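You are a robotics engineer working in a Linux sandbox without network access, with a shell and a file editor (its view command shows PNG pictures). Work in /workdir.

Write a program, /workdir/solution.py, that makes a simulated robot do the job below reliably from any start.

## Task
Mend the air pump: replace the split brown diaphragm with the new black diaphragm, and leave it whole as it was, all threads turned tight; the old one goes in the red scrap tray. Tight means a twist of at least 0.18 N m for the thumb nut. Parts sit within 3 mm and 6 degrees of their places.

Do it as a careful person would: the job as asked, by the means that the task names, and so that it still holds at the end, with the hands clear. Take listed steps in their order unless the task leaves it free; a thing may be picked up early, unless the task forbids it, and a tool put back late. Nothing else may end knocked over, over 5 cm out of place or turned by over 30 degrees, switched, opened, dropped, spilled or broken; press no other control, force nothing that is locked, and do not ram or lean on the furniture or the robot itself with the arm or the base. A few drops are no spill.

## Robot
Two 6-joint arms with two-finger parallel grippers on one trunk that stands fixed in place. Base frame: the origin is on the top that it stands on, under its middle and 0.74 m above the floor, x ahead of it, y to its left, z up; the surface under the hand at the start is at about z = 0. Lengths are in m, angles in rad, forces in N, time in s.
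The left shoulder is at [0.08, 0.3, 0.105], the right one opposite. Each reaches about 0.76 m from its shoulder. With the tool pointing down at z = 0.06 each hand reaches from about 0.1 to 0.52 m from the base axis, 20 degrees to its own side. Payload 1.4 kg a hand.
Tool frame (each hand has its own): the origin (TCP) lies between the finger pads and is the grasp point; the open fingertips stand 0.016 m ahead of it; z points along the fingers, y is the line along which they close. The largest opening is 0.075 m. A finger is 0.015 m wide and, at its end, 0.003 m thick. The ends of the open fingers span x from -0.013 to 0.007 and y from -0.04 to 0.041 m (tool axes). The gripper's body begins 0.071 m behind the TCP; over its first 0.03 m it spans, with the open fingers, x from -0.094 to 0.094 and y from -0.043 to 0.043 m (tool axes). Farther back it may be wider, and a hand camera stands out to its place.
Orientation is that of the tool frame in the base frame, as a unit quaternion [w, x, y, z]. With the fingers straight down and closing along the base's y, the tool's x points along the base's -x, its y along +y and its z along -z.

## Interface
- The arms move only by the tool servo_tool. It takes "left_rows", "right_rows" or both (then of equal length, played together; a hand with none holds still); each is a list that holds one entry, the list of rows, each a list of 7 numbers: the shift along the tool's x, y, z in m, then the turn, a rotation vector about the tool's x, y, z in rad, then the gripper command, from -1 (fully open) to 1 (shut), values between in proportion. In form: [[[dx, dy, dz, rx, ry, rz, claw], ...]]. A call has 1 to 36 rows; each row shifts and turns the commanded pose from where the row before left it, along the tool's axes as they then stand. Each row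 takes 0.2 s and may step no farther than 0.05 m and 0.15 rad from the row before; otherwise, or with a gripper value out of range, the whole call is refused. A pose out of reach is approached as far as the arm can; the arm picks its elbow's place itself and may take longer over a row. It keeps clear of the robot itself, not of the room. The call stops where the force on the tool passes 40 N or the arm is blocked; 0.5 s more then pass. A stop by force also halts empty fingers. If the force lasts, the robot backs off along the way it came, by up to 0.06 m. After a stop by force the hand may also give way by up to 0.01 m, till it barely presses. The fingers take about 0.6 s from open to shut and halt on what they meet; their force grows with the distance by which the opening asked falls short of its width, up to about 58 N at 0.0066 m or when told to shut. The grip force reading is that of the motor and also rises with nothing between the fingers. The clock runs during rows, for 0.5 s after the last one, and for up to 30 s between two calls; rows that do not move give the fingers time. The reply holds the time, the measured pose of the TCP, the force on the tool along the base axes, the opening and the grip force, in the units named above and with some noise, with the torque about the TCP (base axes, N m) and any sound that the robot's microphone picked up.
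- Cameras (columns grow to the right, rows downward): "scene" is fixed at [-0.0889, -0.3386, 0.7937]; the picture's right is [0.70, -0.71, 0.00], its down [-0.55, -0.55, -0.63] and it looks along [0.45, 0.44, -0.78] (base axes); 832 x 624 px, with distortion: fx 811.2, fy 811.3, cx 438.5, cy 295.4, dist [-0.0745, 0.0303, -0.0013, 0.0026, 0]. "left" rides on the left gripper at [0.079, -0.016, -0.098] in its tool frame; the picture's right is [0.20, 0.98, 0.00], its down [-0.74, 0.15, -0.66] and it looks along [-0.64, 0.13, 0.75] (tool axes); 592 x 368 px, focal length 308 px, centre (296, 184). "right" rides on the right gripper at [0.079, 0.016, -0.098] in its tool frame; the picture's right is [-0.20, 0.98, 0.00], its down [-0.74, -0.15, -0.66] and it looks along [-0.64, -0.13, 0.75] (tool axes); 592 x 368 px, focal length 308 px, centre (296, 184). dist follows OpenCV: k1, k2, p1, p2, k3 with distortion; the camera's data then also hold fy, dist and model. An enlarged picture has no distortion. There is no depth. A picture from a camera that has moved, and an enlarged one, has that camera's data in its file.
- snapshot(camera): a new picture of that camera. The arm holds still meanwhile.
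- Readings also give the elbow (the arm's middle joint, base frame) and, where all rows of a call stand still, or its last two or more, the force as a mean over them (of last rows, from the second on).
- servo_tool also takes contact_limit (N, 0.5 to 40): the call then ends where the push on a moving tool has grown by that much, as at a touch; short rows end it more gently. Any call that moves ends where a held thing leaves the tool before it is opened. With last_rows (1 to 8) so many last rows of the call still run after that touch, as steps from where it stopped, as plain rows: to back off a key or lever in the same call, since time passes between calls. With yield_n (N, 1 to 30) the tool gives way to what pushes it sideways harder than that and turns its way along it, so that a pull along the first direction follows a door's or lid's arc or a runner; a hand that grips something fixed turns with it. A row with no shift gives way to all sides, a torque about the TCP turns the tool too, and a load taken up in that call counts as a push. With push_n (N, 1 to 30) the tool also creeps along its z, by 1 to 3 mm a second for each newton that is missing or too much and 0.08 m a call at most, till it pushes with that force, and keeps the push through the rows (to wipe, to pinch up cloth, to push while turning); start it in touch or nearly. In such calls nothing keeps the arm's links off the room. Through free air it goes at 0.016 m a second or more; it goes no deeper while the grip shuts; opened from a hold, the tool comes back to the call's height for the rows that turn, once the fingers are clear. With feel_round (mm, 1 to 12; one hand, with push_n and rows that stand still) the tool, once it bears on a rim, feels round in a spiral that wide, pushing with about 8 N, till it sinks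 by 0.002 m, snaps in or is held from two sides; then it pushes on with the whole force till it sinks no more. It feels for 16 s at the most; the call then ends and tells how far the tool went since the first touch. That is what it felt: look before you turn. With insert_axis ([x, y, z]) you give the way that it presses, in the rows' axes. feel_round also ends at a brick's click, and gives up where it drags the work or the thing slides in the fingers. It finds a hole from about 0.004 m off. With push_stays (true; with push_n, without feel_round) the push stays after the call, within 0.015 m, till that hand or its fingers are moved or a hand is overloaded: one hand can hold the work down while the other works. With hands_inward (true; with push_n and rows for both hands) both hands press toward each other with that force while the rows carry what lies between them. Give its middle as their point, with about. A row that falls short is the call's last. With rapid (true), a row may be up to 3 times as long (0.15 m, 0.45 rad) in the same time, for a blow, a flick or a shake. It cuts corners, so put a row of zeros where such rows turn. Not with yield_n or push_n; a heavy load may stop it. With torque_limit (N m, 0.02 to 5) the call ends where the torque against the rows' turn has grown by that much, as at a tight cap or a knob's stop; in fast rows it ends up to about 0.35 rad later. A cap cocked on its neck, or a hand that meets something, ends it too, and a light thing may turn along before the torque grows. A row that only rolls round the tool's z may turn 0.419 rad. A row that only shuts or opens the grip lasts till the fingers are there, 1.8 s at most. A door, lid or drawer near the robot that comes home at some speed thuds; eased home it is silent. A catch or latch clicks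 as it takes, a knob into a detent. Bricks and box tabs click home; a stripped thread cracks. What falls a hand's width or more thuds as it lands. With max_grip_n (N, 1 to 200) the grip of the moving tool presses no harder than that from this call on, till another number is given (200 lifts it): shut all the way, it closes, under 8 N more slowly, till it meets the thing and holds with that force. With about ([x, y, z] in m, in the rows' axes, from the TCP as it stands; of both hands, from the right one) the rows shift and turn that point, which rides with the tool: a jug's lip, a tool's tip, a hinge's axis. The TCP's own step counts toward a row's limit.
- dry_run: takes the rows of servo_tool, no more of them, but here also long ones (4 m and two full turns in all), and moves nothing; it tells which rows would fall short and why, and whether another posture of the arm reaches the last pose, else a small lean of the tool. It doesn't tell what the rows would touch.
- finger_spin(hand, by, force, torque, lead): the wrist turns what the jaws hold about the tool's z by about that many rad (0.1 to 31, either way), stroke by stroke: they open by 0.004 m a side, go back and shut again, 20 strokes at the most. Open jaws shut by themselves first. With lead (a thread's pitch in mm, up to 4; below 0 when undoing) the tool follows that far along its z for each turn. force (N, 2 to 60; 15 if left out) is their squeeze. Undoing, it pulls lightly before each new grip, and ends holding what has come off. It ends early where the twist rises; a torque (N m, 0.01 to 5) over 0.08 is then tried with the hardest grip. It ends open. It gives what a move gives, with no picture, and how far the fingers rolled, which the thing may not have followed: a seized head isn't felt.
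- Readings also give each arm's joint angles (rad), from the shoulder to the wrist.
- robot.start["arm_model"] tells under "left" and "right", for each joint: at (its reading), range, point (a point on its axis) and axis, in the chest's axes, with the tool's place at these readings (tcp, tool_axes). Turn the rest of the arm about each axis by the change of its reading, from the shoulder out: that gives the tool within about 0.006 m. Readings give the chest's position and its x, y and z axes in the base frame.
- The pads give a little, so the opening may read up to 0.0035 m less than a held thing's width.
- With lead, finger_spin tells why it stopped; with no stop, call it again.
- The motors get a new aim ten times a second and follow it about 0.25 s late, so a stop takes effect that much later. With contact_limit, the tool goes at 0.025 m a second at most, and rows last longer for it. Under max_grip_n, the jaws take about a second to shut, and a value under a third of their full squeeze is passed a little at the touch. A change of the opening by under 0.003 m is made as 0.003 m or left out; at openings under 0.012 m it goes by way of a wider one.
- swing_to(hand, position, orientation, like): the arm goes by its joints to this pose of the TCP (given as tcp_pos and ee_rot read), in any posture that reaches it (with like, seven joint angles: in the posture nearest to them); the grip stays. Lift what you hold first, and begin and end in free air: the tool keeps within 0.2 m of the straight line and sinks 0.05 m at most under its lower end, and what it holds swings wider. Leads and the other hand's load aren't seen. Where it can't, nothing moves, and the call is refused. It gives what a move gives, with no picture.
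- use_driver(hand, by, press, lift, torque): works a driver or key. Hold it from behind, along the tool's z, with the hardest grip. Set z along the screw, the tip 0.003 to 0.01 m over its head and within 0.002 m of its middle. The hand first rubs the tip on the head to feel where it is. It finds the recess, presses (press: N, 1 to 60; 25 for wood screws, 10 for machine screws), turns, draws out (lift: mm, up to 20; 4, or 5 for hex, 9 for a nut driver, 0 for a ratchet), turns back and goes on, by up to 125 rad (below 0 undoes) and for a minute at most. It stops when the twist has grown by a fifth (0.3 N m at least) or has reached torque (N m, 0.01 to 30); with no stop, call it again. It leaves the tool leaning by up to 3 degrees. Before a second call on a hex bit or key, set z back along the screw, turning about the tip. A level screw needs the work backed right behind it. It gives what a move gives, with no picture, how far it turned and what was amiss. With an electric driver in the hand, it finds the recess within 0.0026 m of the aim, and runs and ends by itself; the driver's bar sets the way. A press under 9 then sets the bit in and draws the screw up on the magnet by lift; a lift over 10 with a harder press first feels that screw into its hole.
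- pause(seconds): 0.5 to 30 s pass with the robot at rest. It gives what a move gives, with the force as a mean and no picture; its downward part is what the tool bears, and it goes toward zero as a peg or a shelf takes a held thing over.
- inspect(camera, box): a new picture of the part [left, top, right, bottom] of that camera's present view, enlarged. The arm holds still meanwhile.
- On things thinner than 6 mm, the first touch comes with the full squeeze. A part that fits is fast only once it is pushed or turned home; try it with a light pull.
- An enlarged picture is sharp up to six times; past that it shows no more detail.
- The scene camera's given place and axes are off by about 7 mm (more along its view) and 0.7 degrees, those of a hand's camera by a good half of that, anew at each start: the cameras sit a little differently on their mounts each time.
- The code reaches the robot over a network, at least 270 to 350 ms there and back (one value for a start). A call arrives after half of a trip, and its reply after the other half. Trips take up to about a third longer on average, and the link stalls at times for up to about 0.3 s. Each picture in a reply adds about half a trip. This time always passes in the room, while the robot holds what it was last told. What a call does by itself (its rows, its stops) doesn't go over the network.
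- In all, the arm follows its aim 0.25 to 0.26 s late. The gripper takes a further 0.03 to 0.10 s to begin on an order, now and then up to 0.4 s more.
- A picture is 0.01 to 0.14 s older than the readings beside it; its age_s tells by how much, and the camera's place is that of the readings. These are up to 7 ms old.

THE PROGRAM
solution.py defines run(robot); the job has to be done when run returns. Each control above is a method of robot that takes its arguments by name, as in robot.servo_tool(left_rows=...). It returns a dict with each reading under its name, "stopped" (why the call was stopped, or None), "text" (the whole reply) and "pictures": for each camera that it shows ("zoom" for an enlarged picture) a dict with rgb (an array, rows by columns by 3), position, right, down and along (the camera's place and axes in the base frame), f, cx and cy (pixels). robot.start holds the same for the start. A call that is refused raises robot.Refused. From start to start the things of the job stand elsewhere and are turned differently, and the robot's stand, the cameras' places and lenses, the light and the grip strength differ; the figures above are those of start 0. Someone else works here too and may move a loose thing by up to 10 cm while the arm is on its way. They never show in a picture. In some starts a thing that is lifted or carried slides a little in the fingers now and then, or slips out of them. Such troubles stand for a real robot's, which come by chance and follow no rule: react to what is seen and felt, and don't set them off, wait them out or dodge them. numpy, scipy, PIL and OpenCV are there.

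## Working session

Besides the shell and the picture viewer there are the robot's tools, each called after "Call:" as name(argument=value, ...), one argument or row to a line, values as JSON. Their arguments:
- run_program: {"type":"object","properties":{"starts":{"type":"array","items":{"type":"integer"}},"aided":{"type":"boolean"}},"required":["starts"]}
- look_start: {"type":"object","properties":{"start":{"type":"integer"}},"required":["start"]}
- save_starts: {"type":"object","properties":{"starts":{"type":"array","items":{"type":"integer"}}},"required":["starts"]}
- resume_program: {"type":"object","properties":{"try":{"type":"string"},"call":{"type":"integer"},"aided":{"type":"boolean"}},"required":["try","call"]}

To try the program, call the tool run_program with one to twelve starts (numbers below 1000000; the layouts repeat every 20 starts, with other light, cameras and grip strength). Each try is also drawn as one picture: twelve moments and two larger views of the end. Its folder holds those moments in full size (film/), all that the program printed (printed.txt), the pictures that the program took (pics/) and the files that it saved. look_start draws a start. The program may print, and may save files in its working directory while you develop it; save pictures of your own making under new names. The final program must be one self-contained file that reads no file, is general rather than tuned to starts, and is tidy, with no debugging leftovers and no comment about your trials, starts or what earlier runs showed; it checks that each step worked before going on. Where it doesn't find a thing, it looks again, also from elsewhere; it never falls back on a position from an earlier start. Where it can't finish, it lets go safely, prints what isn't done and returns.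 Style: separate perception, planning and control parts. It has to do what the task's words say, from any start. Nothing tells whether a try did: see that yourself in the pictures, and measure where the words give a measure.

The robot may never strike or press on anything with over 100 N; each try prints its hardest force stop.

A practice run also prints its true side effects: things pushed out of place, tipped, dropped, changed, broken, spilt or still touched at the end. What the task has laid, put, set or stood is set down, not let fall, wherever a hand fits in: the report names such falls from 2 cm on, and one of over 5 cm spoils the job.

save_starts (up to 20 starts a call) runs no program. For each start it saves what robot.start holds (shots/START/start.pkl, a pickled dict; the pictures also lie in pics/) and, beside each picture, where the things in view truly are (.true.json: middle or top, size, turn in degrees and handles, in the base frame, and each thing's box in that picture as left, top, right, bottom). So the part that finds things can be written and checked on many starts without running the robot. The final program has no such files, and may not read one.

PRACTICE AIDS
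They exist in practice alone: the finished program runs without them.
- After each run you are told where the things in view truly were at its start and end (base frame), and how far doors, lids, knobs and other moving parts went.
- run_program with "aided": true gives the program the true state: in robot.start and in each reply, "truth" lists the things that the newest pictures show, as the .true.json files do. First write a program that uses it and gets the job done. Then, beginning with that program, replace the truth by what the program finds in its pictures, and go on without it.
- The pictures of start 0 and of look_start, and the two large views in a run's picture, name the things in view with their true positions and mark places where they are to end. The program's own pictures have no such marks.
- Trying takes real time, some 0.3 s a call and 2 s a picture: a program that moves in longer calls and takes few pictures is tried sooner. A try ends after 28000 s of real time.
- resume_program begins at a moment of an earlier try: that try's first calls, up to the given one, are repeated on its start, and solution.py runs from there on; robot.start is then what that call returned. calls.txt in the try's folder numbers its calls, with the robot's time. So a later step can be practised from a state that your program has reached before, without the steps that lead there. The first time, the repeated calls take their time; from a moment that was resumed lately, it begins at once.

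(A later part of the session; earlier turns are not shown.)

```bash
cd /workdir && ls && wc -l src/*.py
```

```text
all.sh
build.sh
cb.py
ck
dev
e.py
e1.py
e2.py
e3.py
e4.py
eng.py
ev.py
exp.py
hs.py
kin.py
lg.py
lib0.py
lib1.py
lint.py
mc
mc.py
mg.py
mont.py
mv.py
nuty.py
off.py
pics
pr.sh
rect.py
res.sh
runs
sb.pkl
sb.py
sb_leads.pkl
sb_search.pkl
shots
solution.py
src
st.sh
start0
sub.py
summ.py
sv.py
t1.py
t10.py
t11.py
t110.py
t111.py
t12.py
t120.py
t121.py
t122.py
t123.py
t13.py
t14.py
t15.py
t16.py
t17.py
t18.py
t19.py
t2.py
t20.py
t21.py
t22.py
t23.py
t24.py
t25.py
t26.py
t27.py
t28.py
t29.py
t3.py
t30.py
t31.py
t32.py
t33.py
t34.py
t35.py
t36.py
t37.py
t4.py
t40.py
t41.py
t42.py
t43.py
t5.py
t50.py
t51.py
t52.py
t6.py
t60.py
t61.py
t62.py
t63.py
t64.py
t65.py
t66.py
t67.py
t68.py
t69.py
t7.py
t70.py
t8.py
t9.py
tot.py
tot2.py
tr.sh
tw.py
v
vis0.py
vis1.py
   123 src/00_head.py
   233 src/10_view.py
   168 src/20_shapes.py
    38 src/22_board.py
    43 src/25_fingers.py
   180 src/30_parts.py
   305 src/32_find.py
   146 src/40_kin.py
   102 src/42_clear.py
   221 src/45_plan.py
   112 src/47_two.py
   186 src/50_hand.py
   152 src/55_station.py
   246 src/57_skills.py
   343 src/60_job.py
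  2598 total
```

```bash
cd /workdir && cat src/60_job.py
```

```text
# ======================================================================================
# Control: the job
# ======================================================================================

PITCH = 1 * MM
THREAD = 6 * MM  # how far a nut goes up before it is free
TIGHT = 0.23  # the twist asked for, 0.18 N m, with a margin for the doubt in the readings


@dataclass
class Step:
    """Something that is to be done, and the part that is handled in it."""
    name: str
    action: partial
    part: Part = None


class Job(Handling):

    def __init__(self, robot):
        super().__init__(robot)
        self.undone, self.tests_stood, self.checked, self.troubled = {}, Counter(), False, False
        self.idle_twists = {hand: [0.07] for hand in self.hands}

    def steps(self):
        """What is left to do, in its order, as things now stand."""
        bench, steps = self.bench, []

        def add(name, action, part):
            steps.append(Step(name.format(part.name), partial(action, part), part))

        for hand in sorted(self.hands, key=lambda hand: len(hand.mishaps)):
            if not hand.calibrated:
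                steps.append(Step(f"find the board with the {hand.side} hand", partial(self.calibrate, hand)))
        steps += [Step(f"find the {part.name}", partial(self.find, part)) for part in bench.parts if part.lost]
        for part in self.lying(bench.old, bench.pump, bench.tray):
            if not is_upright(part.pose) or part.astray and touches_something(bench, part):
                add("stand the {} in a free place", self.park, part)
        unfitted = list(dropwhile(is_seated, [bench.new, bench.lever, bench.cover]))
        for part in bench.nuts + unfitted[:0:-1] if unfitted else []:
            if part.sits is not None:
                add("take off the {}", self.take_off, part)
        old = bench.old
        if old.sits is not None or old.astray or self.holder(old) or not lies_in_tray(bench, old):
            add("put the {} in the scrap tray", self.scrap, old)
        for part in unfitted:
            add("fit the {}", self.fit_diaphragm if part is bench.new else self.put_back, part)
        for count, name in enumerate(("screw on and tighten the {}", "make sure that the {} is tight")):
            for nut in bench.nuts:
                if unfitted or self.tests_stood[nut] <= count:
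                    add(name, self.fit_nut, nut)
        return steps + [Step("check the work", partial(self.inspect))] * (not self.checked)

    def take_off(self, part):
        if part.kind is NUT:
            self.unscrew(part)
        elif part is self.bench.lever:
            self.look_inside()
        self.park(part)

    def strokes(self, nut, clockwise):
        """Stands the open fingers round the nut, ready for a stroke, over and over; yields the hand and its plan."""
        bench = self.bench
        plan = plan_strokes(self.hands, nut, bench, self.obstacles(nut), self.current)
        hand, start = plan.arm, plan.high if clockwise else plan.low
        self.use(hand)
        if norm(apply(hand.pose @ plan.grasp, ZERO) - bench.pose_of(nut)[:3, 3]) > 0.01:
            tools = [plan.tool(bench.pose_of(nut), heading) for heading in np.linspace(plan.low, plan.high, 9)]
            self.approach(hand, nut, min(tools, key=lambda tool: awkwardness(hand, tool, bench.board)))
        else:
            hand.move(plan.tool(bench.pose_of(nut), np.clip(plan.heading(hand.pose), plan.low, plan.high)))
        while True:
            views = self.views(hand)
            hand.turn(bench.pose_of(nut)[:3, 3], start - plan.heading(hand.pose))
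            hand.move(plan.tool(bench.pose_of(nut), start), 2 * MM)
            self.measure(views + self.views(hand), nut)
            tool = plan.tool(bench.pose_of(nut), start)
            if norm(difference(hand.pose, tool)[:3]) > 1.2 * MM:
                hand.move(tool, 1.5 * MM)
            yield hand, plan
            hand.open(nut.kind.width + PLAY)

    def unscrew(self, nut):
        stiff = nut not in self.undone
        self.tests_stood.clear()
        for hand, plan in islice(self.strokes(nut, clockwise=False), 45):
            pivot, span = self.bench.pose_of(nut)[:3, 3], plan.high - plan.low
            self.grip(hand, nut, 58 if stiff else nut.kind.grip)
            if stiff:
                self.twist(hand, pivot, np.arange(1, 6) * 8 * DEG, 14)
                span = plan.high - plan.heading(hand.pose)
            stiff = bool(hand.turn(pivot, span, PITCH * span / (2 * np.pi), torque_limit=0.2))
            self.undone[nut] = self.undone.get(nut, 0.0) + PITCH * span / (2 * np.pi) * (not stiff)
            if not stiff and self.undone[nut] > THREAD + 0.1 * MM and lift_of(nut) > THREAD - 2 * MM:
                if self.lift_nut(hand, nut):
                    return
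        raise Trouble(f"the {nut.name} does not come off")

    def lift_nut(self, hand, nut):
        """Draws the nut off its stud, unless the pump comes up with it."""
        bench, start, sits = self.bench, hand.pose, nut.sits
        position = (bench.pump.pose @ nut.seat)[:3, 3] + UP * THREAD
        self.take(hand, nut, flat(*position, yaw_of(start) + np.pi))
        hand.move(raised(start, 9 * MM), step=3 * MM)
        view = self.check_hold(hand)[0]
        if pump_stays_down(view, bench, nut, 9 * MM):
            hand.move(raised(start, 0.018))
            return True
        hand.move(start, step=3 * MM)
        hand.load, nut.sits = None, sits
        return False

    def twist(self, hand, pivot, angles, press, enough=np.inf):
        """Turns the gripped nut slowly while pressing the pump down; returns the greatest twist felt three times.

        It ends early when the twist is enough, or drops because something slips.
        """
        start, point, felt = hand.pose, apply(inv(hand.pose), pivot), [0.0] * 3
        hand.exert(-press * UP, point)
        for angle in angles:
            hand.exert(-press * UP, point, hand.error.read(about(pivot, UP * angle) @ start))
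            torque = -np.sign(angle) * hand.reading("wrist_torque")[2]
            insort(felt, torque)
            if felt[-3] > enough or torque < felt[-2] - 0.1:
                break
        hand.relax()
        return felt[-3]

    def look_inside(self):
        """With the cover off it shows which end of the pump is which."""
        bench = self.bench
        judge = Likeness(self.views_of(bench.pump), bench.pump, bench)
        sighting = best_of(Sighting(judge, bench.pump.pose @ flat(yaw=yaw)) for yaw in (0, np.pi))
        if sighting is None:
            raise Lost(bench.pump)
        bench.pump.place(sighting.pose)
        self.measure(judge.views, bench.lever)

    def fits_both(self, hold, pull):
        """Asks the robot whether the two arms get to these poses, one after the other, without meeting."""
        ways = hold.arm.way_to(hold.tool), pull.arm.way_to(pull.pick.tool)
        rows = {f"{hold.arm.side}_rows": [ways[0] + hold.arm.still(len(ways[1]))],
                f"{pull.arm.side}_rows": [pull.arm.still(len(ways[0])) + ways[1]]}
        return "short" not in self.robot.dry_run(**rows)["text"]

    def hold_down(self, hold):
        hand, pump = hold.arm, self.bench.pump
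        relation = inv(pump.pose) @ hold.tool
        hand.shut(10)
        self.travel(hand, raised(hold.tool, 0.05))
        for height in (0.018, 5 * MM):
            views = self.views(hand)
            if Likeness(views, pump)(pump.pose)[1].max() > 0.4:
                self.confirm(views, pump)
            hand.move(raised(pump.pose @ relation, height), 2 * MM)
        hand.look(self.bench.board)
        hand.move(raised(pump.pose @ relation, 3 * MM), 1.5 * MM)
        hand.sink(5 * MM, 2 * MM)
        hand.exert(-5 * UP, UP * FINGERTIP)

    def pull_off(self):
        """One hand holds the chassis down while the other pulls the diaphragm off its boss."""
        bench, old = self.bench, self.bench.old
        self.rest_both()
        for hand in self.hands:
            hand.open(old.kind.width + PLAY)
        pairs = islice(plan_pulls(self.hands, bench), 80)
        hold, pull = next((pair for pair in pairs if self.fits_both(*pair)), (None, None))
        if hold is None:
            raise Trouble("the two hands find no room at the pump")
        holder, puller = hold.arm, pull.arm
        spin, before = inv(bench.pose_of(old)) @ pull.pick.pose, bench.pump.pose
        self.hold_down(hold)
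        self.current = puller
        self.approach(puller, old, bench.pump.pose @ inv(before) @ pull.pick.tool)
        puller.heard = holder.heard = ""
        self.grip(puller, old, 45)
        pose, start, held = bench.pose_of(old) @ spin, puller.read, holder.read
        for force in range(6, 27, 2):
            holder.exert(-np.clip(hold.press_for(force) + 5, 10, 28) * UP, UP * FINGERTIP, held)
            puller.exert(force * UP, UP * 10 * MM, start)
            risen, popped = puller.read[2, 3] > start[2, 3] + 8 * MM, "pop" in puller.heard + holder.heard
            if popped or risen:
                break
        holder.send(holder.still())
        if not (popped or risen and holder.read[2, 3] < held[2, 3] + 1 * MM):
            puller.exert(at=start)
            raise Trouble("the old diaphragm does not come off")
        old.pose = puller.pose @ inv(puller.error.true(start)) @ pose
        self.take(puller, old, old.pose)
        puller.relax()
        holder.relax()
        puller.move(raised(puller.error.true(start), 0.045))
        self.rest(puller)
        holder.move(raised(holder.pose, 0.03))
        self.rest(holder)
        holder.open(OPEN)

    def scrap(self, old):
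        if old.sits is not None:
            self.pull_off()
        self.set_down(*self.fetch(old, tray_goal))

    def push_home(self, hand, part):
        """Presses on the diaphragm, ever harder, till it snaps on."""
        start, hand.heard = hand.read, ""
        point = apply(inv(hand.pose), part.pose[:3, 3])
        for force in range(8, 31, 3):
            hand.exert(-force * UP, point, start)
            if "snap" in hand.heard or start[2, 3] - hand.read[2, 3] > 7 * MM:
                break
        hand.relax()

    def fit_diaphragm(self, new):
        if new.sits is None:
            hand, reach, _ = self.fetch(new, seat_goal)
            self.engage(hand, new, reach)
        elif plan := self.plan(new, lambda hand, grasp: seat_goal(self.bench, new)):
            hand = self.seize(new, plan)
        else:
            raise Trouble("no hand gets at the new diaphragm")
        hand.shut(50)
        self.push_home(hand, new)
        self.let_go(hand, new)

    def put_back(self, part):
        hand, reach, _ = self.fetch(part, seat_goal)
        goal = self.engage(hand, part, reach)
        hand.sink(part.pose[2, 3] - goal[2, 3] + 2 * MM, 2 * MM)
        self.let_go(hand, part)

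    def start_nut(self, nut):
        hand, reach, _ = self.fetch(nut, seat_goal)
        self.engage(hand, nut, reach)
        hand.open(nut.kind.width + PLAY)
        nut.sits, nut.astray = raised(nut.seat, THREAD), False

    def fit_nut(self, nut):
        """Screws a nut down till it stands a test twist; if it gives way, the other one is to be tested again."""
        bench, snug, press = self.bench, self.tests_stood[nut] > 0, 18
        if nut.sits is None:
            self.start_nut(nut)
        for hand, plan in islice(self.strokes(nut, clockwise=True), 45):
            pivot, span = bench.pose_of(nut)[:3, 3], plan.high - plan.low
            if snug and lift_of(nut) < 2.2 * MM:
                self.grip(hand, nut, 58)
                friction = np.median(self.idle_twists[hand])
                twist = self.twist(hand, pivot, -np.arange(2, 10) * 3 * DEG, press, friction + TIGHT) - friction
                if twist > TIGHT:
                    self.tests_stood[nut] += 1
                    hand.open(nut.kind.width + PLAY)
                    return hand.move(raised(hand.pose, 0.025))
                snug, press = twist > 0.08, min(press + 2, 22)
            else:
                self.grip(hand, nut, nut.kind.grip)
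                snug = bool(hand.turn(pivot, -span, -PITCH * span / (2 * np.pi), torque_limit=0.15))
                if not snug and lift_of(nut) > 2.2 * MM:
                    self.idle_twists[hand].append(hand.reading("wrist_torque")[2])
            self.tests_stood &= Counter(other for other in bench.nuts if other is not nut)
        raise Trouble(f"the {nut.name} does not get tight")

    def inspect(self):
        """Looks once more at all that has been put in place; what is amiss comes back among the steps."""
        bench = self.bench
        for part in (*bench.nuts, bench.cover, bench.tray, bench.old):
            self.measure(self.views_of(part), part)
        for nut in bench.nuts:
            if not is_seated(nut):
                del self.tests_stood[nut]
        self.checked = True

    def make_safe(self):
        """After trouble: takes all force off the work, lets go of what cannot be carried and lifts the hands clear."""
        for hand in self.hands:
            hand.relax()
        for hand in sorted(self.hands, key=lambda hand: hand is not self.current):
            if hand.claw == 1 and not hand.load and hand.gap > 6 * MM:
                hand.open(hand.gap + PLAY)
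            clear = lifted(hand, hand.body, hand.pose, CRUISE)
            if clear is not None and clear[2, 3] > hand.pose[2, 3] + 5 * MM:
                hand.send(hand.rows_along([between(hand.pose, clear, 0.01, 0.1)]))
        self.troubled = False

    def attempt(self, action):
        """Whether an action has worked; what has gone wrong in it is noted."""
        try:
            if self.troubled:
                self.make_safe()
            action()
        except (Trouble, self.robot.Refused) as trouble:
            print(f"Trouble: {trouble}.")
            self.troubled, self.checked = True, False
            if self.current:
                self.current.mishaps.append(self.current.pose)
            if isinstance(trouble, Lost):
                self.forget(trouble.part)
                del self.tests_stood[trouble.part]
        return not self.troubled

    def park_loads(self, kept=None):
        for hand in self.hands:
            if hand.load not in (None, kept):
                self.park(hand.load)

    def do(self, step):
        if step.part:
            self.park_loads(step.part)
        step.action()

    def work(self):
        """Takes the next step, over and over, till none is left or one has been tried too often.

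        A loose part that has given trouble is looked for anew.
        """
        tries = Counter()
        while (steps := self.steps()) and tries[steps[0].name] < 10:
            tries[steps[0].name] += 1
            if not self.attempt(partial(self.do, steps[0])) and steps[0].part in self.lying():
                self.forget(steps[0].part)

    def lower_loads(self):
        """Sets down whatever is still held, right where the hand is."""
        for hand in self.hands:
            if hand.load:
                down = between(hand.pose, raised(hand.pose, -apply(hand.pose, hand.body.points)[:, 2].min()), 4 * MM, 1)
                hand.send(hand.rows_along([down]), contact_limit=5)
                hand.open(OPEN)
                self.make_safe()

    def finish(self):
        """Leaves the hands empty and clear of the work."""
        for action in (self.park_loads, self.lower_loads, self.rest_both):
            any(self.attempt(action) for _ in range(3))


def run(robot):
    job = Job(robot)
    job.work()
    undone = [step.name for step in job.steps()]
    job.finish()
    print(f"Not done: {'; '.join(undone)}." if undone else "The pump is mended.")
```

```bash
cd /workdir && cat src/55_station.py src/57_skills.py
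```

```text
# ======================================================================================
# Control: getting the hands about, and keeping track of the things
# ======================================================================================

class Station:
    """The two hands at the bench."""

    def __init__(self, robot):
        self.robot, self.bench, self.current, self.recent = robot, Bench(), None, []
        self.hands = left, right = Hand(robot, "left"), Hand(robot, "right")
        left.partner, right.partner = right, left

    def lying(self, *left_out):
        return self.bench.loose(*left_out, *(hand.load for hand in self.hands))

    def obstacles(self, *left_out):
        held = [hand.load for hand in self.hands if hand.load]
        return [] if self.bench.board is None else surroundings(self.bench, self.hands, *left_out, *held)

    def travel(self, hand, goal, tolerance=8 * MM):
        obstacles = self.obstacles() + [Solid(placed(hand.partner.body.shapes, hand.partner.pose), 0.015)]
        legs = route(hand, hand.body, hand.pose, goal, obstacles)
        if legs is None:
            hand.mishaps.append(goal)
            raise Trouble(f"there is no clear way for the {hand.side} hand")
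        hand.follow(legs, tolerance)

    def rest(self, hand):
        pose = rest_pose(hand, self.bench.board)
        if norm(difference(hand.pose, pose)[:3]) > 0.04:
            self.travel(hand, pose, 0.02)

    def rest_both(self):
        for hand in sorted(self.hands, key=lambda hand: hand is not self.current):
            self.rest(hand)

    def use(self, hand):
        """Gives a hand the bench to itself."""
        self.rest(hand.partner)
        self.current = hand

    def nearest_hand(self, point):
        return min(self.hands,
                   key=lambda hand: norm(hand.base - point) - 0.1 * (hand is self.current) + 0.3 * bool(hand.load))

    def calibrate(self, hand):
        """Learns how the hand's camera sits and where the board lies before it."""
        bench = self.bench
        self.use(hand)
        for tool in survey_poses(hand):
            self.travel(hand, tool, 0.02)
            if not hand.mounted and not hand.measure_mount():
                continue
            view = hand.picture()
            expected, board = view.tool, find_board(view)
            if board is not None:
                if bench.board is None:
                    off = difference(view.tool, expected)
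                    bench.board = flat(*off[:2]) @ about(view.tool[:3, 3], UP * off[5] / 2) @ board
                view.pose = bench.board @ inv(board) @ view.pose
                hand.learn(view)
                hand.grey, hand.calibrated = view.balance(bench.board, hand.grey), True
                return self.recent.append(view)
        raise Trouble(f"the {hand.side} hand's camera does not make out the board")

    def views(self, hand, points=None):
        """A picture, and a close-up of the points if there are any."""
        view = hand.look(self.bench.board)
        return [view] if points is None else [view, hand.close_up(view, points)]

    def hover(self, point, back=0.03):
        """Takes a hand to one vantage on a point after the other, and yields it there."""
        hand = self.nearest_hand(point)
        self.use(hand)
        for tool in vantages(hand, hand.body, point, self.bench.board, self.obstacles(), back):
            self.travel(hand, tool)
            yield hand

    def lookouts(self, part):
        """Views from ever more places, beginning where a part was last seen."""
        near = (self.current.pose if part.pose is None else part.pose)[:3, 3] * [1, 1, 0]
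        spots = [apply(self.bench.board, [x, y, 0]) for x in (-0.27, -0.09, 0.09, 0.27) for y in (-0.16, 0.04)]
        for spot in [near] * (part.pose is not None) + sorted(spots, key=lambda spot: norm(spot - near)):
            for hand in self.hover(spot):
                self.recent += self.views(hand)
                yield self.recent[-1]

    def examine(self, part, point):
        """Looks at a point from two sides, and places the part if it shows there."""
        bench, close_ups = self.bench, []
        ring = point + Cylinder.spokes(HEADINGS[::3]) * (np.abs(part.kind.footprint).max() + 0.025)
        for hand in self.hover(point, 0.03 if part.period else 0.08):
            view, close_up = self.views(hand, ring)
            self.recent.append(view)
            close_ups.append(close_up)
        sighting = close_ups and (search(close_ups, part, bench) or search(close_ups[::-1], part, bench))
        if sighting:
            part.place(sighting.pose)
            if part.seat is not None and not bench.pump.lost and is_on_pins(part, inv(bench.pump.pose) @ part.pose):
                part.sits, part.astray = inv(bench.pump.pose) @ part.pose, False

    def find(self, part):
        """Follows up whatever looks like a lost part; the poorer leads wait till the whole bench has been seen."""
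        lookouts, pending, tried, seen = self.lookouts(part), [], [], 0
        while part.lost:
            pending += [(score - 0.2 * sum(norm(point - other) < 0.03 for other in tried), point)
                        for view in self.recent[seen:] for score, point in leads(view, part, self.bench)]
            pending = [(score, point) for score, point in pending if not tried or norm(point - tried[-1]) > 0.03]
            seen, (score, point) = len(self.recent), max(pending, key=lambda lead: lead[0], default=(0, None))
            if score > 0.55 and len(tried) < 10 or next(lookouts, None) is None:
                if point is None or len(tried) > 16:
                    raise Trouble(f"the {part.name} cannot be found")
                tried.append(point)
                self.examine(part, point)
                if part.lost and score > 0.7:
                    self.current.mishaps.append(self.current.pose)

    def forget(self, part):
        """Gives up what is known of a part's place, and the pictures from before."""
        for hand in self.hands:
            if hand.load is part:
                hand.load = None
        part.pose, part.sits, part.lost, self.recent = self.bench.pose_of(part), None, True, []
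        part.astray = part.seat is not None

    def confirm(self, views, part):
        """Measures a loose part, or the pump, which should be where it was last seen."""
        sighting = sight_again(views, part, self.bench)
        if sighting is None:
            raise Lost(part)
        if norm(sighting.pose[:3, 3] - part.pose[:3, 3]) > 0.012:
            raise Lost(part, "has moved")
        part.place(sighting.pose)

    def measure(self, views, part):
        """Measures a part where it lies, or where it sits on the pump."""
        bench = self.bench
        if part.sits is None:
            return self.confirm(views, part)
        self.confirm(views, bench.pump)
        sighting = sight_seated(views, part, bench)
        if sighting is None:
            raise Lost(part)
        part.sits = inv(bench.pump.pose) @ sighting.pose

    def views_of(self, part):
        """Takes a hand over a part, and returns what it sees there."""
        for hand in self.hover(self.bench.pose_of(part)[:3, 3]):
            return self.views(hand)
        raise Trouble(f"the {part.name} is out of the hands' sight")


# ======================================================================================
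# Control: taking, setting down and fitting parts
# ======================================================================================

SLACK = 4 * MM  # how far above its place a part may be let go


class Handling(Station):

    def holder(self, part):
        return next((hand for hand in self.hands if hand.load is part), None)

    def approach(self, hand, part, tool):
        """Brings the open fingers round a part, from above and by sight, to about this pose."""
        bench, gap = self.bench, min(part.kind.width + PLAY, OPEN)
        anchor = bench.pose_of(part)

        def aim():
            pose = bench.pose_of(part)
            if part.period:
                return pose @ inv(anchor) @ tool
            return flat(*(apply(pose, part.kind.pinch) - apply(anchor, part.kind.pinch))) @ tool

        if abs(hand.gap - gap) > 3 * MM:
            hand.open(gap)
        self.travel(hand, raised(tool, 0.05 if hand.room(raised(tool, 0.05)) > 0 else 0.03))
        for height, tolerance in ((0.022, 2 * MM), (0, 1.5 * MM)):
            self.measure(self.views(hand), part)
            hand.move(raised(aim(), height), tolerance)
        self.measure(self.views(hand), part)
        if norm(difference(hand.pose, aim())[:3]) > 1.5 * MM:
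            hand.move(aim(), 1.5 * MM)

    def grip(self, hand, part, force):
        hand.shut(force)
        if not 0.3 * part.kind.width < hand.gap < part.kind.width + 4 * MM:
            raise Trouble(f"the fingers have not got hold of the {part.name}")

    def take(self, hand, part, pose):
        """From now on the gripped part, which is at this pose, goes with the hand."""
        hand.load, hand.grasp = part, inv(hand.pose) @ pose
        hand.grasp[1, 3] -= apply(hand.grasp, part.kind.pinch)[1]
        hand.first_grasp = hand.grasp
        part.pose, part.sits = pose, None

    def check_hold(self, hand, points=None):
        """Sees how the load sits in the fingers, and returns the views."""
        part = hand.load
        own = apply(hand.pose @ hand.grasp, edge_points(part.shapes))
        views = self.views(hand, None if points is None else np.r_[own, points])
        tool = views[0].tool
        steady, slipped = (sight_held(views, part, tool, hand.first_grasp, hand.gap, slip) for slip in (False, True))
        if slipped.good and slipped.found > 1.25 * steady.found:
            hand.grasp = hand.first_grasp = inv(tool) @ slipped.pose @ hand.first_grasp
        elif steady.good:
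            hand.grasp = inv(tool) @ steady.pose @ hand.first_grasp
        part.pose = tool @ hand.grasp
        return views

    def seize(self, part, plan):
        hand, bench = plan.arm, self.bench
        self.use(hand)
        spin = inv(bench.pose_of(part)) @ plan.pick.pose
        self.approach(hand, part, plan.pick.tool)
        self.grip(hand, part, part.kind.grip)
        hand.look(bench.board)
        self.take(hand, part, bench.pose_of(part) @ spin)
        return hand

    def pick(self, part, plan):
        rise, hand = pick_rise(part), self.seize(part, plan)
        hand.move(raised(hand.pose, rise), step=6 * MM)
        self.check_hold(hand)

    def peek(self, hand, tool, points):
        """Views of the points from beside a pose, if the load would hide them from there."""
        if in_sight(hand, hand.body, tool, points) > 0.25:
            return None
        self.travel(hand, beside(hand, hand.body, tool, points, self.obstacles()))
        return self.views(hand, points)

    def set_down(self, hand, reach, rise):
        """Lowers the load till it stands, lets go and sees where it has come to lie."""
        self.use(hand)
        part, above = hand.load, raised(reach.tool, rise)
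        patch = apply(reach.pose, part.kind.footprint + 0.012 * np.sign(part.kind.footprint))
        if views := self.peek(hand, above, patch):
            self.check_place(part, views, patch)
        self.travel(hand, above)
        self.check_place(part, self.check_hold(hand), patch)
        tool = reach.pose @ inv(hand.grasp)
        if hand.room(tool) < -0.03 or headroom(hand.empty, raised(tool, SLACK), self.obstacles()) < -2 * MM:
            raise Trouble(f"the {part.name} has shifted in the fingers")
        hand.move(raised(tool, 6 * MM), 2 * MM)
        hand.sink(hand.pose[2, 3] - tool[2, 3] + 1.5 * MM)
        if 20 * DEG < tilt_of(reach.pose) < 70 * DEG:
            self.tip_upright(hand, reach.pose)
        hand.open(part.kind.width + PLAY)
        part.place(reach.pose)
        part.astray = False
        hand.move(raised(hand.pose, 0.03))
        if is_upright(reach.pose):
            self.confirm(self.views(hand), part)
        else:
            self.forget(part)
            self.find(part)

    def tip_upright(self, hand, pose):
        """Rolls a tilted part over the edge that it stands on, so that it swivels in a light grip."""
        part, start = hand.load, hand.pose
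        points = apply(pose, edge_points(part.shapes, 1 * MM))
        edge, pinch = points[points[:, 2].argmin()], apply(pose, part.kind.pinch)
        turn = unit(np.cross(pose[:3, 2], UP)) * tilt_of(pose)
        shifts = [apply(about(edge, turn * share), pinch) - pinch - 3 * MM * UP for share in np.linspace(0, 0.9, 10)]
        hand.shut(4)
        hand.send(hand.rows_along([[flat(*shift) @ start for shift in shifts]]))

    def check_place(self, load, views, patch):
        """Makes sure that the tray is under a part that goes into it, and that any other place is still bare."""
        if norm(patch.mean(0) - self.bench.tray.pose[:3, 3]) < 0.03:
            self.confirm(views, self.bench.tray)
        elif part := intruder(views[0], patch, self.bench, load):
            raise Lost(part, "has moved")

    def plan(self, part, goal_for, spares=()):
        """How to take a part to a goal: by its usual grasp, else by the first of the spare ones that serves."""
        obstacles = self.obstacles(part)
        plans = (plan for pinch in [part.kind.pinch] + [(x * MM, 0, z * MM) for x, z in spares]
                 for plan in plan_transfers(self.hands, part, pinch, goal_for, self.bench, obstacles, self.current))
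        return next((plan for plan in islice(plans, 40) if not plan.arm.is_barred_from(plan.pick.tool)), None)

    def reach_for(self, hand, goal):
        best = partial(choose, hand, hand.load, hand.grasp, goal, self.bench.board, self.obstacles())
        return best() or best(SLACK)

    def park(self, part, shared=False):
        """Takes a part, if it is not yet held, and sets it down in a free place; a round one as upright as may be."""
        goals = {hand: parking_goal(self.bench, part, self.hands if shared else [hand]) for hand in self.hands}
        board, obstacles = self.bench.board, self.obstacles(part)

        def goal_for(hand, grasp):
            return goals[hand] if part.period else righting_goal(goals[hand], part, hand, grasp, board, obstacles)

        if not self.holder(part):
            plan = self.plan(part, goal_for, part.kind.spares)
            if plan is None:
                raise Lost(part, "seems to lie where no hand can move it")
            self.pick(part, plan)
        hand = self.holder(part)
        goal = goal_for(hand, hand.grasp)
        reach = self.reach_for(hand, goal)
        if reach is None:
            raise Trouble(f"the {hand.side} hand has no place for the {part.name}")
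        self.set_down(hand, reach, goal.rise)

    def fetch(self, part, goal_of):
        """Gets a part into a hand that can take it to a goal, by way of the other hand if need be."""
        for _ in range(12):
            hand, goal = self.holder(part), goal_of(self.bench, part)
            if hand:
                if reach := self.reach_for(hand, goal):
                    return hand, reach, goal.rise
                self.park(part, shared=True)
            elif not is_upright(self.bench.pose_of(part)):
                self.park(part)
            elif plan := self.plan(part, lambda hand, grasp: goal):
                self.pick(part, plan)
            else:
                self.park(part, shared=True)
        raise Trouble(f"no hand can bring the {part.name} to its place")

    def line_up(self, hand, part, reach):
        """Holds the load just over its pins, and measures both; returns its seat in the pump's frame."""
        self.use(hand)
        bench = self.bench
        seat, aside = inv(bench.pump.pose) @ reach.pose, None
        if part is bench.cover:
            chassis = apply(bench.pump.pose, edge_points(BLOCK, 0.02))
            aside = self.peek(hand, raised(reach.tool, part.kind.rise), chassis)
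        if aside:
            self.confirm(aside, bench.pump)
        for height in np.unique([max(part.kind.rise, part.kind.entry + 0.02), part.kind.entry + 0.012])[::-1]:
            tool = raised(bench.pump.pose @ seat, height) @ inv(hand.grasp)
            if height > part.kind.entry + 0.015:
                self.travel(hand, tool if hand.room(tool) > 0 else raised(reach.tool, part.kind.rise), 2 * MM)
            else:
                hand.move(tool, 1.5 * MM, 6 * MM)
            pins = apply(bench.pump.pose @ seat, part.kind.footprint + UP * part.kind.entry)
            views = self.check_hold(hand, pins)
            if not aside:
                self.confirm(views, bench.pump)
            if part.kind is NUT:
                part.seat = sight_stud(views, part, bench)
                seat[:2, 3] = part.seat[:2, 3]
        return seat

    def feel_height(self, hand, nut, goal):
        """Rests the nut on top of its stud, which tells what a picture cannot: how far it is from the camera."""
        aside = flat(*hand.pose[:2, 1] * 4.5 * MM) @ goal
        hand.move(raised(aside, nut.kind.entry + 5 * MM) @ inv(hand.grasp), 1.2 * MM)
        hand.sink((hand.pose @ hand.grasp)[2, 3] - goal[2, 3] - nut.kind.entry + 6 * MM, 1.5 * MM)
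        view = self.check_hold(hand)[0]
        ray, error = nut.pose[:3, 3] - view.eye, goal[2, 3] + nut.kind.entry - nut.pose[2, 3]
        if error > 3 * MM:
            raise Lost(self.bench.pump, "has no stud where the nut came down")
        nut.pose = flat(*ray / ray[2] * error) @ nut.pose
        hand.grasp = hand.first_grasp = inv(view.tool) @ nut.pose

    def engage(self, hand, part, reach):
        """Sets the load on its pins, trying again beside the spot till it is seen to sink onto them."""
        seat, entry, pressed, touched = self.line_up(hand, part, reach), part.kind.entry, 0.0, False
        if part.kind is NUT:
            self.feel_height(hand, part, self.bench.pump.pose @ seat)
            touched = True
        for _ in range(10):
            goal = self.bench.pump.pose @ seat
            off = difference(goal, part.pose)
            if off[2] < entry - 2 * MM and norm(off[:2]) < 2.5 * MM:
                return goal
            astray = norm(off[:2]) + abs(off[5]) * part.kind.footprint[:, 0].max() * 0.5 * bool(part.period)
            over = off[2] < entry + 5 * MM
            depth = entry - 4.5 * MM if over and (astray < 2 * MM or touched) else entry + 2.5 * MM
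            top = max(entry + 5 * MM, off[2]) + pressed
            legs = [] if over and astray < 0.6 * MM and not touched else [[raised(goal, top) @ inv(hand.grasp)]]
            last = legs[0][0] if legs else hand.pose
            legs.append(between(last, raised(last, depth + pressed - (top if legs else off[2])), 1.2 * MM, 0.1))
            hand.send(hand.rows_along(legs))
            touched = depth < entry
            if touched and off[2] < entry + 1 * MM:
                self.check_hold(hand)
            else:
                hand.look(self.bench.board)
            pressed = max(0.0, part.pose[2, 3] - goal[2, 3] - depth) if touched else 0.0
        hand.move(raised(hand.pose, 0.015))
        raise Trouble(f"the {part.name} does not go onto its pins")

    def let_go(self, hand, part):
        """Leaves the load on the pump."""
        hand.open(part.kind.width + PLAY)
        part.sits, part.astray = part.seat, False
        hand.move(raised(hand.pose, 0.03))
        self.measure(self.views(hand, apply(self.bench.pose_of(part), edge_points(part.shapes))), part)
        if not is_seated(part):
            raise Trouble(f"the {part.name} does not sit in its place")
```

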